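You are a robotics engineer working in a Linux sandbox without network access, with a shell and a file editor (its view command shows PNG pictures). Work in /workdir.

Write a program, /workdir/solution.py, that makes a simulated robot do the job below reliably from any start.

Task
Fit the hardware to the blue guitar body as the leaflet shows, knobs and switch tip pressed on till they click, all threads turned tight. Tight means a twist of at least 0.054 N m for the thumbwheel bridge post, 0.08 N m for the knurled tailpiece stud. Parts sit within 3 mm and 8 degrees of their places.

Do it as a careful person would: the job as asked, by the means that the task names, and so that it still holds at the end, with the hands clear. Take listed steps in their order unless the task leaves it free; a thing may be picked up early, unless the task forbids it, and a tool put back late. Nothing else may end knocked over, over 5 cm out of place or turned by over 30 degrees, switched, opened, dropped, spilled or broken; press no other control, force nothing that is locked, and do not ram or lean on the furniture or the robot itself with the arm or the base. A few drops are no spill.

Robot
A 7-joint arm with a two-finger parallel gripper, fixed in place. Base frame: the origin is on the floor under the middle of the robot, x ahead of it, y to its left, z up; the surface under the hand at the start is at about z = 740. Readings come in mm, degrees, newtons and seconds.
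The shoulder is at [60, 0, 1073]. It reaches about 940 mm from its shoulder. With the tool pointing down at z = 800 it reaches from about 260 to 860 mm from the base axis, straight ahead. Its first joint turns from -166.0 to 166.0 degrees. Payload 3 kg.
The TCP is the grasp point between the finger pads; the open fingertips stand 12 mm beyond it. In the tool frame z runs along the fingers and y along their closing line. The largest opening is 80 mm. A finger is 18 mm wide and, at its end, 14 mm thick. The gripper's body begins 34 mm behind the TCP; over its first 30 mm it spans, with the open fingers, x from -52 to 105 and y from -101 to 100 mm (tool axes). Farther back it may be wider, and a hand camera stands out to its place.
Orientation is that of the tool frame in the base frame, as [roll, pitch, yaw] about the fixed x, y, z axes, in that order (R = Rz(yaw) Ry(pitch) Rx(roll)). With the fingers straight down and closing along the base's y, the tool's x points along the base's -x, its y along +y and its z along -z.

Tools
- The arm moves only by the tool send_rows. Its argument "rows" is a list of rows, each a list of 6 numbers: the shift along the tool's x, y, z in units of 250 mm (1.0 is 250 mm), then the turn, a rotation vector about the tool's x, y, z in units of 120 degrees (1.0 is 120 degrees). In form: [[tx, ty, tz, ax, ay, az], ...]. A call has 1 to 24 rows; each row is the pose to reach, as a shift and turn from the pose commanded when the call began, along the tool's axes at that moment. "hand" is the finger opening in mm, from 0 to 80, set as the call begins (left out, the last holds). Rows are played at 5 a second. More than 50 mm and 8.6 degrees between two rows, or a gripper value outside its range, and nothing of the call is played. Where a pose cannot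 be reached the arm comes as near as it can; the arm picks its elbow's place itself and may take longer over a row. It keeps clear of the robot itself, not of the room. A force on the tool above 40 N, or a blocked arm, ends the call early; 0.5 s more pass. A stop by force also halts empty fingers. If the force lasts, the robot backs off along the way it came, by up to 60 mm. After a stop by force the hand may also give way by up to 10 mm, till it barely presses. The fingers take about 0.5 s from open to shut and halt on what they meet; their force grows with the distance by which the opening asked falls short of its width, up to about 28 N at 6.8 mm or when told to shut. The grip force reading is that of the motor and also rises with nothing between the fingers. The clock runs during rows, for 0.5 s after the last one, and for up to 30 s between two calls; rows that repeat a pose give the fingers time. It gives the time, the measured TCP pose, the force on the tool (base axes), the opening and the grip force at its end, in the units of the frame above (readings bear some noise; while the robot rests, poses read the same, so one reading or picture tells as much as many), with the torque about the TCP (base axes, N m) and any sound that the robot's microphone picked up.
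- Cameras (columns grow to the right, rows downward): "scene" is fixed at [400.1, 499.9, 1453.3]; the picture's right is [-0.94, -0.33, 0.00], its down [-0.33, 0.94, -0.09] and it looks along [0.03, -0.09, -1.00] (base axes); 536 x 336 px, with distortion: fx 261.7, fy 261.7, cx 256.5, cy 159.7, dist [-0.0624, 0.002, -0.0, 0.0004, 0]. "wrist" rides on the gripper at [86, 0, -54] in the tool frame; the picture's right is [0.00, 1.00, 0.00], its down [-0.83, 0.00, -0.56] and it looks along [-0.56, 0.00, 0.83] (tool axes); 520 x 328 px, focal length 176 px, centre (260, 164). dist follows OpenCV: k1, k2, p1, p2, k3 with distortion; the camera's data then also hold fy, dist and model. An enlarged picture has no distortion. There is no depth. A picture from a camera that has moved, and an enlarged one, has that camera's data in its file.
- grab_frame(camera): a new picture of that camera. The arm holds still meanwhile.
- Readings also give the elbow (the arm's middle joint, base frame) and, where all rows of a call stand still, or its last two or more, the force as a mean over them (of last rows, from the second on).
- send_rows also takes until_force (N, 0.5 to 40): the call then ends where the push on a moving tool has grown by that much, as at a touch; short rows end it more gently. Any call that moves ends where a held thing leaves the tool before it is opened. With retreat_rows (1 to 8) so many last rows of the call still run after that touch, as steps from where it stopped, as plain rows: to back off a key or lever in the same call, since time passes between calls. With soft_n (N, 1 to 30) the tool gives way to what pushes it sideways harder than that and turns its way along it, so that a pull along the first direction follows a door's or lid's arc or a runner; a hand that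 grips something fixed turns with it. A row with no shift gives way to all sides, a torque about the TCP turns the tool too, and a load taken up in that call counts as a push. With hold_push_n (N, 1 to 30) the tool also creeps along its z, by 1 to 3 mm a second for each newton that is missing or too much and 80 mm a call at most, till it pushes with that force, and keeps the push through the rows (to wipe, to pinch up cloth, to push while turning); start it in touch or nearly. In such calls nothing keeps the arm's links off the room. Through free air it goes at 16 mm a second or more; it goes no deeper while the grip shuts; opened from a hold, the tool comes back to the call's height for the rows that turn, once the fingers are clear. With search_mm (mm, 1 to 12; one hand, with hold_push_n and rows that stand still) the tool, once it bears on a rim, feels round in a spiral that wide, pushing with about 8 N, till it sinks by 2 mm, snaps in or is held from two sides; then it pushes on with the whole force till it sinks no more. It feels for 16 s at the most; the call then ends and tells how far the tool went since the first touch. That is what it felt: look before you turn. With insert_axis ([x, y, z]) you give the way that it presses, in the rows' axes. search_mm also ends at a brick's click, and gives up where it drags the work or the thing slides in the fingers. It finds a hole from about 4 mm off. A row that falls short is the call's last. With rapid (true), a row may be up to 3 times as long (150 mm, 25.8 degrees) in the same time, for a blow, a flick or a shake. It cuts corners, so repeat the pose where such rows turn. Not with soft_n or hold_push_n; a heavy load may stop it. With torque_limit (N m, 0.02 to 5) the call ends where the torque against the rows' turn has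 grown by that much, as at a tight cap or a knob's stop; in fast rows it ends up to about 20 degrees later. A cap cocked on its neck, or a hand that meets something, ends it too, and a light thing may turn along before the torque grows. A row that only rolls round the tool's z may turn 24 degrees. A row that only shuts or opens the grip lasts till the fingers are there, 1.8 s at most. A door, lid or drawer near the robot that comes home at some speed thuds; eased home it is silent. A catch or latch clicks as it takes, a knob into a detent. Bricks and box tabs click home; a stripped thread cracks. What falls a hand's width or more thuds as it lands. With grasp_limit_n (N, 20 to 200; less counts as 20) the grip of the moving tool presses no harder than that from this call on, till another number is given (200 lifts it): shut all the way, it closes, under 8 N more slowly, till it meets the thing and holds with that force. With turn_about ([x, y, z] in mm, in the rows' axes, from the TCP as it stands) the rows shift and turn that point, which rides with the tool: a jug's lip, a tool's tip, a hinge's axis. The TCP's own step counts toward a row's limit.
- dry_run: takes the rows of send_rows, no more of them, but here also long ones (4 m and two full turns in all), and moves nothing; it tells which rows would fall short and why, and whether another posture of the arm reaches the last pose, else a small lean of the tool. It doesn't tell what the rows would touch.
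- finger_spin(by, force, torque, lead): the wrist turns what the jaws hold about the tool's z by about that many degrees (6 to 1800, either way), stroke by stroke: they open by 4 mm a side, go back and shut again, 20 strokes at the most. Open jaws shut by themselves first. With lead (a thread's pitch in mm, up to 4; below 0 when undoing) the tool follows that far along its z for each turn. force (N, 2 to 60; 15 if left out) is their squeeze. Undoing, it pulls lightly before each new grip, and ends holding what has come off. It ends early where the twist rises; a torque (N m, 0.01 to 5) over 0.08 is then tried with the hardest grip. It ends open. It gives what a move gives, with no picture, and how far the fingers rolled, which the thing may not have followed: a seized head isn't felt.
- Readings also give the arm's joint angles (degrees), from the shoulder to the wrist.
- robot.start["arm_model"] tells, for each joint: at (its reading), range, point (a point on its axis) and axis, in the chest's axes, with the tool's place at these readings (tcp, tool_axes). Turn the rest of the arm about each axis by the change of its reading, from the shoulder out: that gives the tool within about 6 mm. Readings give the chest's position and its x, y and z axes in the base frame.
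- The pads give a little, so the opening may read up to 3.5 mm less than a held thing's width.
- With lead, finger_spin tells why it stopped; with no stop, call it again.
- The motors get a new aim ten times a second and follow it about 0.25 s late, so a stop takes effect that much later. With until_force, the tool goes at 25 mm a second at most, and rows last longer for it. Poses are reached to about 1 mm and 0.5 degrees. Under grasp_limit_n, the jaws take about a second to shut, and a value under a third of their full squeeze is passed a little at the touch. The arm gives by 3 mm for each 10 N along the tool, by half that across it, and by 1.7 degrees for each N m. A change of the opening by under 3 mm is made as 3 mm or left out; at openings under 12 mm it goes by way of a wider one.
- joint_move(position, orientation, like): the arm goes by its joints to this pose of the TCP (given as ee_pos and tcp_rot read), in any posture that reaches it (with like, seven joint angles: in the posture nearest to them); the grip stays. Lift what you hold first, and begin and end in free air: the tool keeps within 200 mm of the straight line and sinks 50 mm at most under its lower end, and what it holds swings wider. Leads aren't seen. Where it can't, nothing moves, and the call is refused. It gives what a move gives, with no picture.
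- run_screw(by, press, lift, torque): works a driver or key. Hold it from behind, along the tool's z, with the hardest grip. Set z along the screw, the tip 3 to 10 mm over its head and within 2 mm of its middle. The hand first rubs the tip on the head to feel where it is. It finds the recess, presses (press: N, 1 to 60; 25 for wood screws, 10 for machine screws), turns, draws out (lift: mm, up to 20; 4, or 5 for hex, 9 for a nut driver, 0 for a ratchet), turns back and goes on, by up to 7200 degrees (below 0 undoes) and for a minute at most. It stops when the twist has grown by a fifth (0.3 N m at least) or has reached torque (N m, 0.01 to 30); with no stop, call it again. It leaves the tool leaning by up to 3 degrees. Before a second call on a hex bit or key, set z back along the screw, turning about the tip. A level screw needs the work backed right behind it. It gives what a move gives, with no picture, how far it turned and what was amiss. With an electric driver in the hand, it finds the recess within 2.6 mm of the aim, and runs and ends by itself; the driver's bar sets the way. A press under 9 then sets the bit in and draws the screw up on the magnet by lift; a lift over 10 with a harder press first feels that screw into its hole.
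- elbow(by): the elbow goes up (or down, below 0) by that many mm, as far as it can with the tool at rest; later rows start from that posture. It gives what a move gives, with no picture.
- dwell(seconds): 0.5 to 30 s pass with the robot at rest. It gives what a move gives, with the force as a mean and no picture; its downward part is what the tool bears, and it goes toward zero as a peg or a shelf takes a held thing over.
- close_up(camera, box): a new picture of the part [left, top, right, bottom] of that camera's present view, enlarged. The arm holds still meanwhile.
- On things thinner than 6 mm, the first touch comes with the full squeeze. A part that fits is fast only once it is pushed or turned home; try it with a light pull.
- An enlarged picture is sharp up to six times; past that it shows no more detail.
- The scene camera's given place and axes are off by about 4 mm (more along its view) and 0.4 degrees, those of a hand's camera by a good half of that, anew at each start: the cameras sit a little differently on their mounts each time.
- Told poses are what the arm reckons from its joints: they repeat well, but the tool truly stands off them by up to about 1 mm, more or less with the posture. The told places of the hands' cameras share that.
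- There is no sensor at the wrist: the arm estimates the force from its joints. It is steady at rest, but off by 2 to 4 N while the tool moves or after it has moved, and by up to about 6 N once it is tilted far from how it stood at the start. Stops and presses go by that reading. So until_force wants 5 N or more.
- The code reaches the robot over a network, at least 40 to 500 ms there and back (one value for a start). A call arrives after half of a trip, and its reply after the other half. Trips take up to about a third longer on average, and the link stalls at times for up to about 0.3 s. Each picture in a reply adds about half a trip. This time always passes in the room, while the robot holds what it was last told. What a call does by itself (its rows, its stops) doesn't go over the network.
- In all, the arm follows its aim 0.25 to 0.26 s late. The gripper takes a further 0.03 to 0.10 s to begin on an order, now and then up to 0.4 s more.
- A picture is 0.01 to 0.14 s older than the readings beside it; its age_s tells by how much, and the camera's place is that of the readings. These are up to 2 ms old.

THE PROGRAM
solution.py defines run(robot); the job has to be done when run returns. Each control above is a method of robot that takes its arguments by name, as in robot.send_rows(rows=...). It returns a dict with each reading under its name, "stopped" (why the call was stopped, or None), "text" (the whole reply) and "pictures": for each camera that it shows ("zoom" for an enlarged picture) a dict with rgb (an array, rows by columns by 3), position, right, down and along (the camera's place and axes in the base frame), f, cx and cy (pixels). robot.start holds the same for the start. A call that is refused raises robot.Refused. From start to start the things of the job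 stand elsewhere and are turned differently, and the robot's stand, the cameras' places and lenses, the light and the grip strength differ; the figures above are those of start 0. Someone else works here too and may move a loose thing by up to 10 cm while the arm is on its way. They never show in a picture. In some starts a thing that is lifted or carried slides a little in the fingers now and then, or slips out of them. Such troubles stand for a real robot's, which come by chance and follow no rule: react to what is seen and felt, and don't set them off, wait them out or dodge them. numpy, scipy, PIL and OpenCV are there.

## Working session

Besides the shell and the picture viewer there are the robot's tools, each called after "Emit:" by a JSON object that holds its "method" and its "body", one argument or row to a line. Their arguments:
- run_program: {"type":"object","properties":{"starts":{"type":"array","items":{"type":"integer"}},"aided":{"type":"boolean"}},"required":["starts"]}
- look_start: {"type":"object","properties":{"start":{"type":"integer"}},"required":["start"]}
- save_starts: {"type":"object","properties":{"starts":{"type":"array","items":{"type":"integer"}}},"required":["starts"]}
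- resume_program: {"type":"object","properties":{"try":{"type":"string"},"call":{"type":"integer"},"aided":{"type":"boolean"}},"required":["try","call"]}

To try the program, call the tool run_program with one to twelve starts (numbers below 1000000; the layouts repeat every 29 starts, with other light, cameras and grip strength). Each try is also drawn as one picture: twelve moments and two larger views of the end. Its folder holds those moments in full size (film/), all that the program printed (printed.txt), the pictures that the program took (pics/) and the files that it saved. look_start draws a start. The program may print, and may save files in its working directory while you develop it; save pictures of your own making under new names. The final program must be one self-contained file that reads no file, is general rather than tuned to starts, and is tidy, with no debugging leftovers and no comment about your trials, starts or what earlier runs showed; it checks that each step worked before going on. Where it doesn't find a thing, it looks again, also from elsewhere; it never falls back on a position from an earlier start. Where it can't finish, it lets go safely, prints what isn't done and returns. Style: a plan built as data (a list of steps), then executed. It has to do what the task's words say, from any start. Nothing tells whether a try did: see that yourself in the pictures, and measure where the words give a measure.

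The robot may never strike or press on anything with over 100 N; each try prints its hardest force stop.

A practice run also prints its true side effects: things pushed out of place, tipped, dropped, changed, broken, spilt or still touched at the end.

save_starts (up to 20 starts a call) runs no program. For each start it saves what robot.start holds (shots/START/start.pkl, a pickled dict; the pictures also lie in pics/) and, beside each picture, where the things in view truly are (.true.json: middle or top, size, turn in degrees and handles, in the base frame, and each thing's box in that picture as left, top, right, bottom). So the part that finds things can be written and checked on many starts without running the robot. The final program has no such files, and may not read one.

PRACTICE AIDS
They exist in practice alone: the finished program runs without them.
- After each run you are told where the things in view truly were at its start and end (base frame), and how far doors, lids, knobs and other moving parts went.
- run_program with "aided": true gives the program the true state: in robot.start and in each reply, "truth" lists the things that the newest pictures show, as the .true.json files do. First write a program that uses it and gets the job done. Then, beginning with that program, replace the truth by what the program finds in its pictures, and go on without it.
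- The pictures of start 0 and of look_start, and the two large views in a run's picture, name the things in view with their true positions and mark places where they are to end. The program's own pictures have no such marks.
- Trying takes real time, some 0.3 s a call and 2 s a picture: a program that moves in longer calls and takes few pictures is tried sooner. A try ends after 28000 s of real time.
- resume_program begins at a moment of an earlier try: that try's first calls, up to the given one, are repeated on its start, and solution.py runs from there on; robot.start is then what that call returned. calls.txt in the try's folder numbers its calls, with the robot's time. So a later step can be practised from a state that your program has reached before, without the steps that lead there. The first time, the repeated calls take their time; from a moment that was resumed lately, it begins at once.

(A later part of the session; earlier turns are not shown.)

```bash
cd /workdir; ls; ls src dev; wc -l src/*; cat src/85_fitting.py
```

```text
dev
pics
runs
shots
solution.py
src
start0
dev:
ba.py
base0.py
build.sh
collect.py
collect2.py
devrun.py
exp1.py
exp10.py
exp11.py
exp12.py
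exp2.py
exp3.py
exp4.py
exp5.py
exp6.py
exp7.py
exp8.py
exp9.py
expbase.py
final.sh
find.sh
furn.pkl
lib.py
loc.sh
near.py
pio.py
see.py
stops.sh
sub.py
sum.sh
t_find.py
t_furn.py
t_grasp.py
t_leaf.py
t_loc.py
t_locrep.py
t_mat.py
t_plan.py
t_show.py
train0.py
train1.pkl
train1.py
train2.py
truth.py

src:
10_geometry.py
20_models.py
25_kinds.py
30_vision.py
35_colour.py
40_bench.py
50_arm.py
60_eyes.py
70_grasp.py
80_hands.py
85_fitting.py
90_plan.py
   236 src/10_geometry.py
   144 src/20_models.py
   107 src/25_kinds.py
   235 src/30_vision.py
   173 src/35_colour.py
   249 src/40_bench.py
   340 src/50_arm.py
   271 src/60_eyes.py
   282 src/70_grasp.py
   172 src/80_hands.py
   378 src/85_fitting.py
    74 src/90_plan.py
  2661 total


# ---------------------------------------------------------------------------
# Fitting parts to the guitar.
# ---------------------------------------------------------------------------

@dataclass
class Thread:
    """A part's thread, and how the fingers turn it. Heights are the TCP's over the guitar's top."""

    pitch: float
    tight: float
    running: Hold
    running_height: float
    knurl: float
    knurl_height: float


@dataclass(eq=False)
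class Step:
    """A part's way to its seat. The heights are those of its underside as it meets the seat and when it is home."""

    part: str
    seat: tuple
    method: str
    meets: float
    home: float
    thread: Thread = None
    around: str = None


STROKE, STROKE_START = 280, -190


class Fitter(Hands):
    """Carries out the steps of the plan. A step names its method: lay, screw, hook or press."""

    def __init__(self, robot):
        super().__init__(robot)
        self.seated, self.done = {}, set()

    def carry_out(self, step):
        """Fits one part, and checks that it sits as it should."""
        self.arm.clicked = False
        part = getattr(self, step.method)(step, self.seated.get(step) or self.fetch(step))
        if not self.verify(step, part):
            raise Trouble(f"the {step.part} does not sit as it should")
        self.count_in(step, part)
        self.done.add(step)

    def count_in(self, step, part):
        """Notes that a part is on its seat and moves with the guitar."""
        self.bench.remove(part)
        self.bench.fitted.append(part)
        self.seated[step] = part

    def check_again(self, step):
        """Looks at a fitted part again, and counts it as loose if it has come off its seat."""
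        part = self.seated[step]
        if not self.verify(step, part):
            self.done.remove(step)
            self.bench.remove(self.seated.pop(step))
            self.bench.loose.append(part)

    def seats(self, step, height):
        """The part's places at a height over its seat, for all the ways round in which it fits (guitar's frame)."""
        place = shift(*step.seat, height)
        for part in self.bench.fitted:
            if part.name == step.around:
                inner = inverse(self.bench.guitar) @ part.place
                place = shift(*inner[:2, 3], height) @ turn(Z, heading(inner[:3, 0]))
        return np.array([place @ turn(Z, yaw) for yaw in KINDS[step.part].yaws])

    def loose_seats(self, step):
        """The places at which the grip that brought a part has to be able to let go of it (base frame)."""
        return self.bench.guitar @ self.seats(step, step.meets - 3.5 if step.thread else step.home)

    def error(self, step, part):
        """How far a part is beside its seat, over it, and turned from it."""
        place, seats = inverse(self.bench.guitar) @ part.place, self.seats(step, step.home)
        angle = tilt_of(place) if KINDS[step.part].round else min(
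            np.linalg.norm(rotation_vector(inverse(seat) @ place)) for seat in seats)
        return np.linalg.norm(place[:2, 3] - step.seat), place[2, 3] - step.home, angle

    def sits(self, step, part):
        beside, over, angle = self.error(step, part)
        return beside < 2.5 and -2.2 < over < 2.8 and angle < 6

    def verify(self, step, part):
        """Looks at a part on its seat, from further sides if need be, and tells whether it sits well."""
        place = inverse(self.bench.guitar) @ part.place
        seat = max(self.seats(step, step.home), key=lambda seat: seat[:3, 0] @ place[:3, 0])
        for turned in (0, 90, 120):
            part.place = self.bench.guitar @ seat
            if self.eyes.confirm(part, turned) > 0.3 and self.sits(step, part):
                part.place = shift(z=-self.error(step, part)[1]) @ part.place
                return True
        return False

    def engaged(self, step, part):
        """Whether a part stands on its seat, so that it needs no lifting."""
        beside, _, angle = self.error(step, part)
        return beside < 2.5 and angle < 10 if step.method in ("screw", "press") else self.sits(step, part)

    def fallen_home(self, step):
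        """Looks whether a missing part has got onto the step's seat by itself, and gives it if so."""
        part = Thing(KINDS[step.part].shape, self.bench.guitar @ self.seats(step, step.home)[0], step.part)
        if self.eyes.confirm(part, 0) > 0.45 and self.engaged(step, part):
            self.last_seen.pop(step.part, None)
            self.bench.loose.append(part)
            return part
        return None

    def clear_seat(self, step):
        """Takes away other parts that lie on a seat or close by."""
        seat = Relief([Thing(KINDS[step.part].shape, self.bench.guitar @ self.seats(step, step.meets)[0])], 0)
        for part in list(self.bench.loose):
            if part.name != step.part and seat.under(apply(part.place, part.shape.at), 15).any():
                self.set_aside(part)

    def fetch(self, step):
        """Takes a part in a grip that suits its seat. Gives it instead if it already stands on that seat."""
        kind = KINDS[step.part]
        self.clear_seat(step)
        for _ in range(10):
            if self.bench.missing(kind) > 0 and (part := self.fallen_home(step)):
                return part
            if (part := self.find(kind)) is None:
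                continue
            if self.engaged(step, part):
                return part
            planner, free, seats = self.planner(part), not self.lying_on(part), self.loose_seats(step)
            if free and (rolling := planner.rolling(part)):
                self.push(part, *rolling)
            elif free and (grasp := planner.grasp(part, seats)):
                self.pick(part, grasp)
                if grasp.parking is None:
                    return None
                self.park(grasp.parking)
            else:
                self.make_room(part, seats)
        raise Trouble(f"the {step.part} could not be got into a good grip")

    def over(self, seat, height):
        """The tool pose that has the held part at a height over a seat."""
        return self.bench.guitar @ shift(z=height - seat[2, 3]) @ seat @ inverse(self.arm.held.place)

    @property
    def height(self):
        return (inverse(self.bench.guitar) @ self.arm.load.place)[2, 3]

    def present(self, step):
        """Holds the part over its seat, measures the two, and gives the seat turned as the part will sit."""
        arm, bench = self.arm, self.bench
        wrist = STROKE_START if step.thread and tilt_of(arm.held.place) > 176 else None
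        station = self.planner().seating(arm.held, self.hold.width, self.loose_seats(step), 6.5, wrist)
        if station is None:
            raise Trouble(f"the hand has no room at the seat of the {step.part}")
        seat, relief, views = inverse(bench.guitar) @ station.place, bench.airspace(), []
        reach = np.ptp(arm.held.shape.corners, axis=0)[:2] / 2 + 28
        marks, high = apply(bench.guitar, box((*step.seat, 8), *reach, 8)), self.over(seat, max(40, step.meets + 25))
        for offset in ((0, 60, 0), (0, 60, 30), (60, 0, 10), (-60, 0, 10), (0, 0, 60)):
            aside = pose(apply(turn(Z, heading(high[:3, 1])), np.multiply(offset, (1, -1, 1)))) @ high
            joints = arm.kinematics.solve(aside, station.joints)
            if joints is not None and np.abs(joints - station.joints).max() < 30 and arm.clear(relief, joints, 5):
                arm.travel(aside, joints, relief)
                views.append(arm.picture(marks))
                arm.slide(high, 20)
                break
        else:
            arm.travel(high, station.joints, relief)
        arm.slide(self.over(seat, step.meets + 14), 15)
        self.eyes.check_grip()
        self.eyes.register([*views, arm.picture(marks)], seat[:3, 3], step.around)
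        return seat

    def lower(self, seat, meets, depth, forces=(6, 9)):
        """Lowers the held part onto a seat till it bears, or the fingertips do."""
        arm = self.arm
        arm.feel(self.over(seat, meets + 4), 4, 9)
        for force in forces:
            touched = arm.feel(self.over(seat, depth - 4), 1.5, force)
            tips = apply(inverse(self.bench.guitar) @ arm.tool, finger_points(12))[:, 2].min()
            if not touched or self.height < depth + 1.5 or tips < 1.5:
                break
        note("lowered", (inverse(self.bench.guitar @ seat) @ self.arm.load.place)[:2, 3].round(1), round(self.height, 1))

    def feel_round(self):
        """Lets the held part search for its hole."""
        down = [float(value) for value in -self.arm.tool[2, :3]]
        self.arm.call("send_rows", rows=[[0.0] * 6] * 4, hold_push_n=9, search_mm=3.5, insert_axis=down)
        note("searched", round(self.height, 1))

    def lay(self, step, part):
        """Lays a part into or over its seat."""
        if part:
            return part
        for attempt in range(3):
            seat = self.present(step)
            self.lower(seat, step.meets, step.home)
            if attempt and self.height > step.home + 4:
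                self.feel_round()
            if self.height < step.home + 4:
                return self.release()
            self.rise(30)
        raise Trouble(f"the {step.part} does not go onto its seat")

    def hook(self, step, part):
        """Sets a part down behind its studs, takes it up just a little, and slides it onto them."""
        if part:
            return part
        arm = self.arm
        for _ in range(2):
            seat = self.present(step)
            behind = shift(-20, 0, -seat[2, 3]) @ seat
            arm.slide(self.over(behind, step.meets + 10), 10)
            self.lower(behind, 2, 0)
            part = self.let_go()
            x, y, _ = (inverse(self.bench.guitar) @ part.place)[:3, 3]
            self.close_on(part, inverse(arm.tool) @ self.bench.guitar @ shift(x, y), self.hold)
            for lift in (3.0, 3.6, 2.4, 4.2):
                arm.slide(self.over(behind, lift), 3)
                target = self.over(shift(0.5) @ seat, lift)
                for force in (6, 8):
                    if not arm.feel(target, 1.5, force) or arm.off(target) < 2:
                        return self.release()
                note("hook short", arm.off(target))
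            arm.slide(self.over(behind, lift), 4)
            self.rise(30)
        raise Trouble(f"the {step.part} does not slide onto its studs")

    def press(self, step, part):
        """Puts a part on its shaft and presses it on till it clicks."""
        arm = self.arm
        for _ in range(3 * (part is None)):
            seat = self.present(step)
            self.lower(seat, step.meets, step.home, (6, 11))
            if self.height > step.meets - 3:
                self.feel_round()
            if self.height < step.meets - 3:
                arm.feel(shift(z=step.home - self.height - 9) @ arm.tool, 1, 22)
                note("pressed", round(self.height, 1), arm.clicked)
                part = self.release()
                break
            self.rise(30)
        if part is None:
            raise Trouble(f"the {step.part} does not go onto its shaft")
        if not arm.clicked:
            self.press_from_above(step, part)
        if arm.clicked:
            self.count_in(step, part)
        return part

    def press_from_above(self, step, part):
        arm, top = self.arm, part.shape.corners[:, 2].max() + 12
        self.come_over(step, step.meets + top + 5, 0)
        for force in (24, 32):
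            if not arm.clicked:
                lowest = self.bench.guitar[2, 3] + step.home + top - 14
                arm.feel(shift(z=lowest - arm.tool[2, 3]) @ arm.tool, 1.2, force)
                note("top pressed", round(arm.tool[2, 3] - self.bench.guitar[2, 3] - top, 1), arm.clicked)
                self.rise(8)
        self.rise()

    def come_over(self, step, height, opening, yaws=range(0, 360, 15), wrist=None):
        """Brings the empty, upright tool to a height over a seat, and gives its pose in the guitar's frame."""
        arm, relief, options = self.arm, self.bench.airspace(), []
        for yaw in yaws:
            tool = shift(*step.seat, height) @ upright(yaw)
            joints = arm.posture(self.bench.guitar @ tool, relief, at_a_pinch=True)
            if joints is not None:
                options.append((abs(joints[6] - (arm.joints[6] if wrist is None else wrist)), tool, joints))
        if not options:
            raise Unreachable(f"the arm cannot get over the {step.part}")
        _, tool, joints = min(options, key=lambda option: option[0])
        arm.travel(self.bench.guitar @ tool, joints, relief)
        arm.grip(opening)
        return tool

    def reach_down(self, step, height, opening, **wishes):
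        """Lowers the open fingers round a part on its seat, and gives the tool's pose there."""
        tool = self.bench.guitar @ shift(z=-28) @ self.come_over(step, height + 28, opening, **wishes)
        for force in (7, 9):
            if not self.arm.feel(tool, 2.5, force) or self.arm.off(tool) < 2.5:
                return tool
        raise Trouble(f"the fingers met something on their way to the {step.part}")

    def screw(self, step, part):
        """Starts a threaded part in its bushing, runs it down and turns it tight."""
        if step not in self.seated:
            part = self.start_thread(step, part)
            self.count_in(step, part)
        for _ in range(3):
            self.run_down(step, max(self.error(step, part)[1], 0) + 1.7)
            part.place = self.bench.guitar @ shift(*step.seat, step.home)
            if self.tighten(step, part):
                return part
        raise Trouble(f"the {step.part} does not come tight")

    def start_thread(self, step, part):
        """Turns a part into its bushing till the thread holds it. A slanting grip is changed for an upright one."""
        arm, hold = self.arm, step.thread.running
        for attempt in range(4):
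            if part is None:
                self.lower(self.present(step), step.meets, step.meets - 4.5, (6, 7))
                if attempt:
                    self.feel_round()
                if (angle_between(arm.tool[:3, 2], -Z) > 4 or abs(arm.joints[6] - STROKE_START) > 25
                        or self.hold.width != hold.width):
                    part = self.release()
            if part:
                bottom = np.clip(self.error(step, part)[1] + step.home, step.home, step.meets)
                height = max(bottom + hold.at[2] + hold.depth, step.thread.running_height)
                self.reach_down(step, height, hold.width + 12, wrist=STROKE_START)
                self.close_on(part, inverse(arm.tool) @ self.bench.guitar @ shift(*step.seat, bottom), hold)
            if self.thread_takes():
                return self.release()
            part = None
            self.rise(30)
        raise Trouble(f"the thread of the {step.part} does not take")

    def thread_takes(self):
        """Turns the held part under a light push, and tries it with a light pull."""
        arm = self.arm
        arm.call("send_rows", rows=[[0.0] * 6] * 6, hold_push_n=4.5)
        for _ in range(2):
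            arm.roll(STROKE / 2, 0)
        before = arm.tool[2, 3]
        arm.call("send_rows", rows=[[0.0, 0.0, -step / 250, 0.0, 0.0, 0.0] for step in (2.0, 4.0)])
        rise = arm.tool[2, 3] - before
        note("pull", round(rise, 1), arm.reading["contact_force"])
        arm.call("send_rows", rows=[[0.0, 0.0, 3.0 / 250, 0.0, 0.0, 0.0]])
        return rise < 1.3

    def run_down(self, step, travel):
        """Spins a started part down by so many mm, or till the fingers slip on it."""
        arm, thread = self.arm, step.thread
        opening = max(thread.running.width + 8, 12)
        tool = self.reach_down(step, thread.running_height, opening, wrist=STROKE_START)
        for stroke in range(int(np.ceil(travel / (thread.pitch * STROKE / 360)))):
            if stroke:
                arm.roll(-STROKE, opening, 22)
            if arm.off(tool) > 0.7:
                arm.slide(tool)
            arm.roll(STROKE, 0, 15)
            note("stroke", apply(inverse(self.bench.guitar), arm.tool[:3, 3]).round(1), arm.reading["contact_force"], arm.width)
            if abs(arm.width - thread.running.width) > 3:
                raise Trouble(f"the fingers missed the {step.part}")
        arm.grip(opening)
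        self.rise(25)

    def roomiest(self, step, part, height, opening):
        """The yaws at which the open fingers have the most room to roll 20 degrees each way round a seated part."""
        relief, yaws = self.bench.relief([part]), np.arange(0, 360, 5)
        tools = np.array([self.bench.guitar @ shift(*step.seat, height) @ upright(yaw) for yaw in yaws])
        points = apply_each(tools, finger_points(opening))
        crowding = ndimage.maximum_filter1d(sum(relief.gap(points, margin) < 0 for margin in range(6)), 9, mode="wrap")
        return yaws[crowding == crowding.min()]

    def tighten(self, step, part):
        """Turns a part by its knurl till the fingers slip, and tells whether the twist has reached its measure."""
        arm, thread = self.arm, step.thread
        opening = thread.knurl + 6
        yaws = self.roomiest(step, part, thread.knurl_height, opening) + 20
        tool = self.reach_down(step, thread.knurl_height, opening, yaws=yaws, wrist=-65)
        for _ in range(2):
            arm.roll(40, 0)
            if abs(arm.width - thread.knurl) > 3:
                raise Trouble(f"the fingers missed the {step.part}")
            arm.roll(-40, opening)
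        arm.roll(10, opening)
        stopped = arm.call("finger_spin", by=20, force=60, torque=1.15 * thread.tight, lead=thread.pitch)["stopped"]
        note("twist", stopped, arm.reading.get("fingers rolled"))
        arm.slide(tool, 5, hand=opening)
        arm.roll(40, 0)
        arm.grip(opening)
        self.rise(30)
        return "twist" in str(stopped)
```

```bash
cd /workdir; cat src/60_eyes.py; cat dev/exp12.py; cat dev/final.sh dev/build.sh dev/sub.py
```

```text
# ---------------------------------------------------------------------------
# Looking: at the bench, for the parts, at one part, and at a seat on the guitar.
# ---------------------------------------------------------------------------

UNDER_THE_TOP = Shape([(slab(rectangle(600, 400), -GUITAR_HEIGHT, -0.3), None)], spacing=200)


class Eyes:
    """Takes the hand camera to where it sees well, and keeps what is known of the bench up to date."""

    def __init__(self, arm, bench):
        self.arm, self.bench = arm, bench

    def get_bearings(self):
        """Finds the guitar and what stands round it, learns how the hand camera sits, and finds the parts."""
        self.find_bench()
        self.look_over()
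        self.calibrate()
        self.survey()

    def find_bench(self):
        arm, start = self.arm, self.arm.tool
        above = Relief([], start[2, 3] - 80)
        for about in (None, 0, 35, -35, 70, -70):
            if about is None:
                pictures = [arm.robot.start["pictures"]["scene"]]
            else:
                tool = turn(Z, about) @ pose(start[:3, 3]) @ upright(heading(start[:3, 3]), 25)
                joints = arm.posture(tool, above)
                if joints is None:
                    continue
                arm.swing_to(tool, joints)
                pictures = [arm.robot.grab_frame(camera=camera)["pictures"][camera] for camera in ("scene", "wrist")]
            for view in map(View.of, pictures):
                with contextlib.suppress(Trouble):
                    self.bench.mat = find_mat(view)
                    self.bench.find_guitar([view], Palette(view))
                    return
        raise Trouble("the guitar is nowhere to be seen")

    def look_over(self):
        """Takes the big things from pictures of the whole bench."""
        arm, bench = self.arm, self.bench
        frame = pose((*bench.guitar[:2, 3], TABLE), bench.mat.place[:3, :3])
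        unseen = [] if bench.others else [Thing(LEAFLET, frame @ shift(y=200))]
        above = Relief([*bench.things()[1:], surroundings(bench.mat), *unseen], TABLE + 80)
        for eye in ((0, 0, 450), (0, -60, 540), (90, 30, 500)):
            with contextlib.suppress(Trouble):
                views = [arm.look_from(apply(frame, eye), apply(frame, box((20, 140, 0), 560, 260, 0)), above)]
                views += [arm.picture(apply(frame, box((x, 70, 0), 290, 200, 0))) for x in (-270, 270)]
                return bench.find_furniture(views)
        raise Trouble("the things on the bench could not be made out")

    def calibrate(self):
        """Corrects the hand camera's place by how it sees the fingers, and the guitar from several sides."""
        arm, bench, relief = self.arm, self.bench, self.bench.airspace()
        sights = []
        for opening in (0, 30):
            arm.grip(opening)
            view = arm.picture(apply(arm.tool, box((0, 0, -3), 10, opening / 2 + 20, 17)))
            view.camera, view.screens, shape = arm.mount @ arm.correction, [], fingers(arm.width)
            if not sights:
                place = search(shape, [np.eye(4)], [EdgeMap(view, np.zeros(3), 0.5)], lattice((7, 7, 9), 0.4))
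                view.camera = inverse(fit(shape, place, [view], give=(9, 9, 9, 0.01, 0.01, 0.01))) @ view.camera
                arm.correction = inverse(arm.mount) @ view.camera
            sights.append((view, Thing(shape, np.eye(4))))
        arm.grip(80)
        views = self.measure_guitar()
        for yaw in (0, 120, 240):
            tool = bench.guitar @ shift(-70, -30, 70) @ upright(yaw)
            joints = arm.posture(tool, relief, 12)
            if joints is not None:
                arm.travel(tool, joints, relief)
                views.append(arm.picture(apply(bench.guitar, box((-70, -30, 0), 60, 70, 0))))
        top = Thing(GUITAR_TOP, bench.guitar)
        arm.correction = arm.correction @ fit_camera(sights + [(view, top) for view in views], top)
        bench.guitar, bench.top = top.place, top.place[2, 3]
        note("camera", arm.correction[:3, 3].round(2), rotation_vector(arm.correction).round(2), bench.guitar[:3, 3].round(1), [tuple(np.round(edge_support(t.shape, t.place, [v]))) for v, t in sights + [(view, top) for view in views]])

    def measure_guitar(self):
        """Measures where the guitar lies, and gives the views that show it."""
        bench, relief = self.bench, self.bench.airspace()
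        views = [self.arm.look_from(apply(bench.guitar, (x, -20, 190)),
                                    apply(bench.guitar, box((x / 2 - 10, -20, 0), 130, 100, 0)), relief)
                 for x in (-90, 60)]
        marks, screens = self.marks()
        place = search(marks, [bench.guitar @ turn(Z, yaw) for yaw in range(-3, 4)],
                       [EdgeMap(view, bench.guitar[:3, 3], 1.5) for view in views], lattice((12, 12, 0), 1.0))
        bench.move_guitar(fit(marks, place, views, (3, *REACHES), (9, 9, 9, 0.01, 0.01, 3), screens))
        note("measured", bench.guitar[:3, 3].round(1), np.round(edge_support(marks, bench.guitar, views, screens)))
        return views

    def marks(self, guide=None, without=None):
        """What is fast on the guitar, with a guiding part, as one shape; and the things that may hide some of it."""
        bench = self.bench
        fast = [part for part in bench.fitted if (KINDS[part.name].round or part.name == guide) and part is not without]
        solids, markings = [(solid.points, None) for solid in GUITAR_TOP.solids], list(GUITAR_TOP.markings)
        for part in (part.moved(inverse(bench.guitar)) for part in fast):
            solids += [(apply(part.place, solid.points), None) for solid in part.shape.solids]
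            markings += [(apply(part.place, outline), normal, None) for outline, normal, _ in part.shape.markings]
        others = [part for part in bench.fitted + bench.loose if part not in fast]
        return Shape(solids, markings), [*others, Thing(UNDER_THE_TOP, bench.guitar @ shift(z=-4))]

    def scan(self, spots, height=300):
        """Looks down on each spot (in the mat's frame) for the parts that are missing."""
        bench, relief, views = self.bench, self.bench.airspace(), []
        for k, (x, y) in enumerate(spots):
            eye, area = (x + (25 if k % 2 else -25), y - 20, height), box((x, y, 15), 0.53 * height, height / 3, 0)
            with contextlib.suppress(Unreachable):
                views.append(self.arm.look_from(apply(bench.mat.place, eye), apply(bench.mat.place, area), relief))
        for board in bench.others[1:]:
            if sum(view.inside(view.project(board.centre)[0], -100) for view in views) > 2:
                board.place = fit(board.shape, board.place, views, (6, 4, 3, 2, 1.5, 1), (9, 9, 3, 0.01, 0.01, 3),
                                  bench.loose)
                board.place[2, 3] = TABLE
        self.follow_up(bench.find_parts(views))

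    def follow_up(self, doubts):
        """Goes to see whether parts that may lie somewhere are really there."""
        visited = []
        for part in doubts:
            if len(visited) < 5 and self.bench.lacks(part) and not any(
                    part.name == other.name and part.overlaps(other) for other in visited):
                visited.append(part)
                with contextlib.suppress(Unreachable):
                    if self.inspect(part) and self.bench.lacks(part):
                        self.bench.loose.append(part)

    def columns(self, xs, count=5):
        """Spots in lines from the mat's front edge to its back and on from there to the front."""
        front = self.bench.mat.shape.corners[:, 1].min() + 25
        return [(x, front + 100 * k) for n, x in enumerate(xs) for k in range(count)[::1 if n % 2 else -1]]

    def survey(self):
        """Finds the loose parts afresh, round the boards."""
        bench = self.bench
        before, bench.loose = bench.loose, []
        self.scan(self.columns([apply(inverse(bench.mat.place), board.centre)[0] for board in bench.others[1:]]))
        self.follow_up(before)
        if any(bench.missing(kind) > 0 for kind in KINDS.values()):
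            self.sweep()

    def sweep(self):
        """Looks all over the mat for the parts that are missing."""
        half = self.bench.mat.shape.corners[:, 0].max()
        self.scan(self.columns(np.linspace(-half + 140, half - 140, 5), 6))

    def start_afresh(self):
        self.arm.grip(80)
        self.look_over()
        self.measure_guitar()
        self.survey()

    def seek(self, kind, near=None):
        """Looks for a lost part: where it was last, then all over the mat."""
        bench = self.bench
        count = bench.missing(kind)
        self.arm.grip(80)
        if near is not None:
            x, y, _ = apply(inverse(bench.mat.place), near)
            self.scan([(x, y + offset) for offset in (-75, 0, 75)], 280)
        if bench.missing(kind) >= count:
            self.sweep()

    def two_views(self, part, turned, spread, margin=12):
        """Close pictures of a part from its two sides, with the hand turned by about an angle from how it stands."""
        arm, centre, relief = self.arm, part.centre, self.bench.airspace()
        yaw = heading(arm.tool[:3, 1]) + 90 + turned + heading(centre) - heading(arm.tool[:3, 3])
        around = self.bench.relief([part])
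        marks = centre + (apply(part.place, part.shape.at[::len(part.shape.at) // 12]) - centre) * (1, 1, 0)
        marks[:, 2] = np.maximum(marks[:, 2], around.under(marks))
        points, options = np.vstack([box(corner, margin, margin, 8) for corner in part.corners[::3]]), []
        for change, pitch in itertools.product(range(-180, 180, 15), (0, 20, 40)):
            eyes = centre + apply(turn(Z, yaw + change), [(35 - 1.2 * pitch, side, 135) for side in (spread, -spread)])
            tools = [arm.with_eye(eye, upright(yaw + change, pitch)) for eye in eyes]
            hidden = 1 - np.mean([around.in_sight(marks, eye) for eye in eyes])
            lengthwise = 0 if KINDS[part.name].round else abs(tools[0][:3, 1] @ part.place[:3, 1])
            options.append((abs(change) / 90 + pitch / 10 + 5 * hidden + 2 * lengthwise, tools))
        for _, tools in sorted(options, key=lambda option: option[0]):
            joints = arm.posture(tools[0], relief, 12)
            other = None if joints is None else arm.kinematics.solve(tools[1], joints)
            if other is not None and arm.clear(relief, other, 12):
                arm.travel(tools[0], joints, relief)
                first = arm.picture(points)
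                arm.slide(tools[1], 40)
                return [first, arm.picture(points)]
        eyes = centre + apply(turn(Z, heading(centre)), [(-40 - turned / 2, side, 150) for side in (spread, -spread)])
        return [arm.look_from(eye, points, relief) for eye in eyes]

    def inspect(self, part):
        """Measures how a loose part lies, and tells whether it is there at all."""
        kind, views = KINDS[part.name], []
        reach = max(8, 0.25 * kind.shape.radius)
        for turned, spread in ((0, 70), (90, 55)):
            views += self.two_views(part, turned, spread)
            sighting = self.bench.locate(kind, views, part.centre, (reach, reach, 10), [part])
            note("inspect", part.name, sighting and (sighting.part.centre.round(1), round(tilt_of(sighting.part.place)), np.round([sighting.area, sighting.edges, sighting.merit], 2)))
            if sighting is None or sighting.merit < 0.2:
                return False
            if sighting.merit > 0.85:
                break
        part.place = sighting.part.place
        return sighting.sure

    def glance(self, part):
        """Takes a last look at a part that the fingers are over, and tells whether it is still there."""
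        view = self.arm.picture(np.vstack([box(corner, 5, 5, 3) for corner in part.corners[::3]]))
        screens = self.bench.screens(part.centre, part.shape.radius, [part])
        give = (2, 2, 0.1, 0.2, 0.2, 0.01 if KINDS[part.name].round else 1)
        place = fit(part.shape, part.place, [view], REACHES[1:], give, screens)
        borne, whole = edge_support(part.shape, place, [view], screens)
        note("glance", (place - part.place)[:3, 3].round(1), round(borne), round(whole))
        if borne > 0.3 * whole and whole > 0.3 * KINDS[part.name].length:
            part.place = place
        return borne > 0.2 * whole or whole < 0.3 * KINDS[part.name].length

    def check_grip(self):
        """Measures how the held part sits between the fingers."""
        arm, held = self.arm, self.arm.held
        view = arm.picture(np.vstack([box(corner, 5, 5, 5) for corner in arm.load.corners[::3]]))
        view.camera, view.screens = arm.mount @ arm.correction, [Thing(fingers(round(arm.width, 1)), np.eye(4))]
        give, edges = (1.0, 0.2, 0.4, 0.3, 3, 0.3), [EdgeMap(view, held.centre, 0.6)]
        turned = [nudge(held.place, np.array([0, 0, 0, 0, angle, 0]), 8 * Z) for angle in range(-24, 25, 3)]
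        fall = np.arange(-3, 10, 0.4)[:, None] * unit(arm.tool[2, :3] * (-1, 0, -1))
        options = []
        for start, favour in ((held.place, 1.15), (search(held.shape, turned, edges, fall), 1.0)):
            place = fit(held.shape, start, [view], REACHES[1:], give)
            borne, whole = edge_support(held.shape, place, [view])
            options.append((favour * borne - 0.2 * whole, borne / max(whole, 1), place))
        _, share, place = max(options, key=lambda option: option[0])
        note("grip", (apply(place, held.shape.centre) - held.centre).round(1), rotation_vector(place @ inverse(held.place)).round(1), [round(o[1], 2) for o in options])
        if share > 0.25:
            held.place = place
        return share > 0.25

    def register(self, views, spot, guide=None, without=None):
        """Sets the guitar's place by how its marks show round a spot of its top, if enough of them are in view."""
        bench = self.bench
        marks, screens = self.marks(guide, without)
        start = shift(z=bench.top - bench.guitar[2, 3]) @ bench.guitar
        for _ in range(2):
            place = fit(marks, start, views, give=(3, 3, 0.25, 0.01, 0.01, 0.3), screens=screens)
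            borne, whole = edge_support(marks, place, views, screens)
            note("register", (apply(inverse(bench.guitar) @ place, spot) - spot).round(2), round(borne), round(whole))
            if whole < 40:
                return None
            if borne > 0.25 * whole:
                return bench.move_guitar(place)
            edges = [EdgeMap(view, apply(start, spot), 1.0) for view in views]
            start = search(marks, [start], edges, lattice((12, 12, 0), 0.7))
        raise Trouble("the guitar is not where it was")

    def confirm(self, part, turned):
        """Measures a part that should be on its seat, and gives the share of its edges that show there."""
        bench = self.bench
        seat = inverse(bench.guitar) @ part.place
        views = self.two_views(part, turned, 60, 45)
        with contextlib.suppress(Trouble):
            self.register(views, seat[:3, 3], without=part)
        part.place = bench.guitar @ seat
        screens = [*bench.screens(part.centre, part.shape.radius, [part]), Thing(UNDER_THE_TOP, bench.guitar)]
        edges = [EdgeMap(view, part.centre, 0.6) for view in views]
        give, options = (3, 3, 3, 2, 2, 0.01 if KINDS[part.name].round else 3), []
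        for start in (part.place, search(part.shape, [part.place], edges, lattice((2, 2, 6), 0.5))):
            place = fit(part.shape, start, views, REACHES[1:], give, screens)
            options.append((*edge_support(part.shape, place, views, screens), place))
        borne, whole, part.place = max(options, key=lambda option: option[0] - 0.3 * option[1])
        note("confirm", part.name, ((inverse(bench.guitar) @ part.place)[:3, 3] - seat[:3, 3]).round(1), rotation_vector(inverse(bench.guitar @ seat) @ part.place).round(1), round(borne), round(whole))
        return borne / max(whole, 1)


# ---- experiment: only the pressed parts ----
def _run(robot):
    F=Fitter(robot); F.eyes.get_bearings()
    for s in [*PLAN[-2:], *PLAN[-6:-2]]: achieve(F,s)
    F.rise(80)
cd /workdir; cat src/*.py | grep -v '^\s*note(' > solution.py; python -c "import solution" && wc -l solution.py; awk 'length>120{print NR": "$0}' solution.py; grep -n 'note(\|note ' solution.py
cd /workdir; cat src/*.py dev/devrun.py $1 > solution.py; python -c "import solution" && python -m pyflakes solution.py 2>/dev/null; wc -l solution.py
def sub(f,a,b,n=1):
    f='/workdir/src/'+[x for x in __import__('os').listdir('/workdir/src') if x.startswith(str(f))][0]
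    s=open(f).read(); assert s.count(a)>=1,(f,a); open(f,'w').write(s.replace(a,b) if n==0 else s.replace(a,b,n))
```

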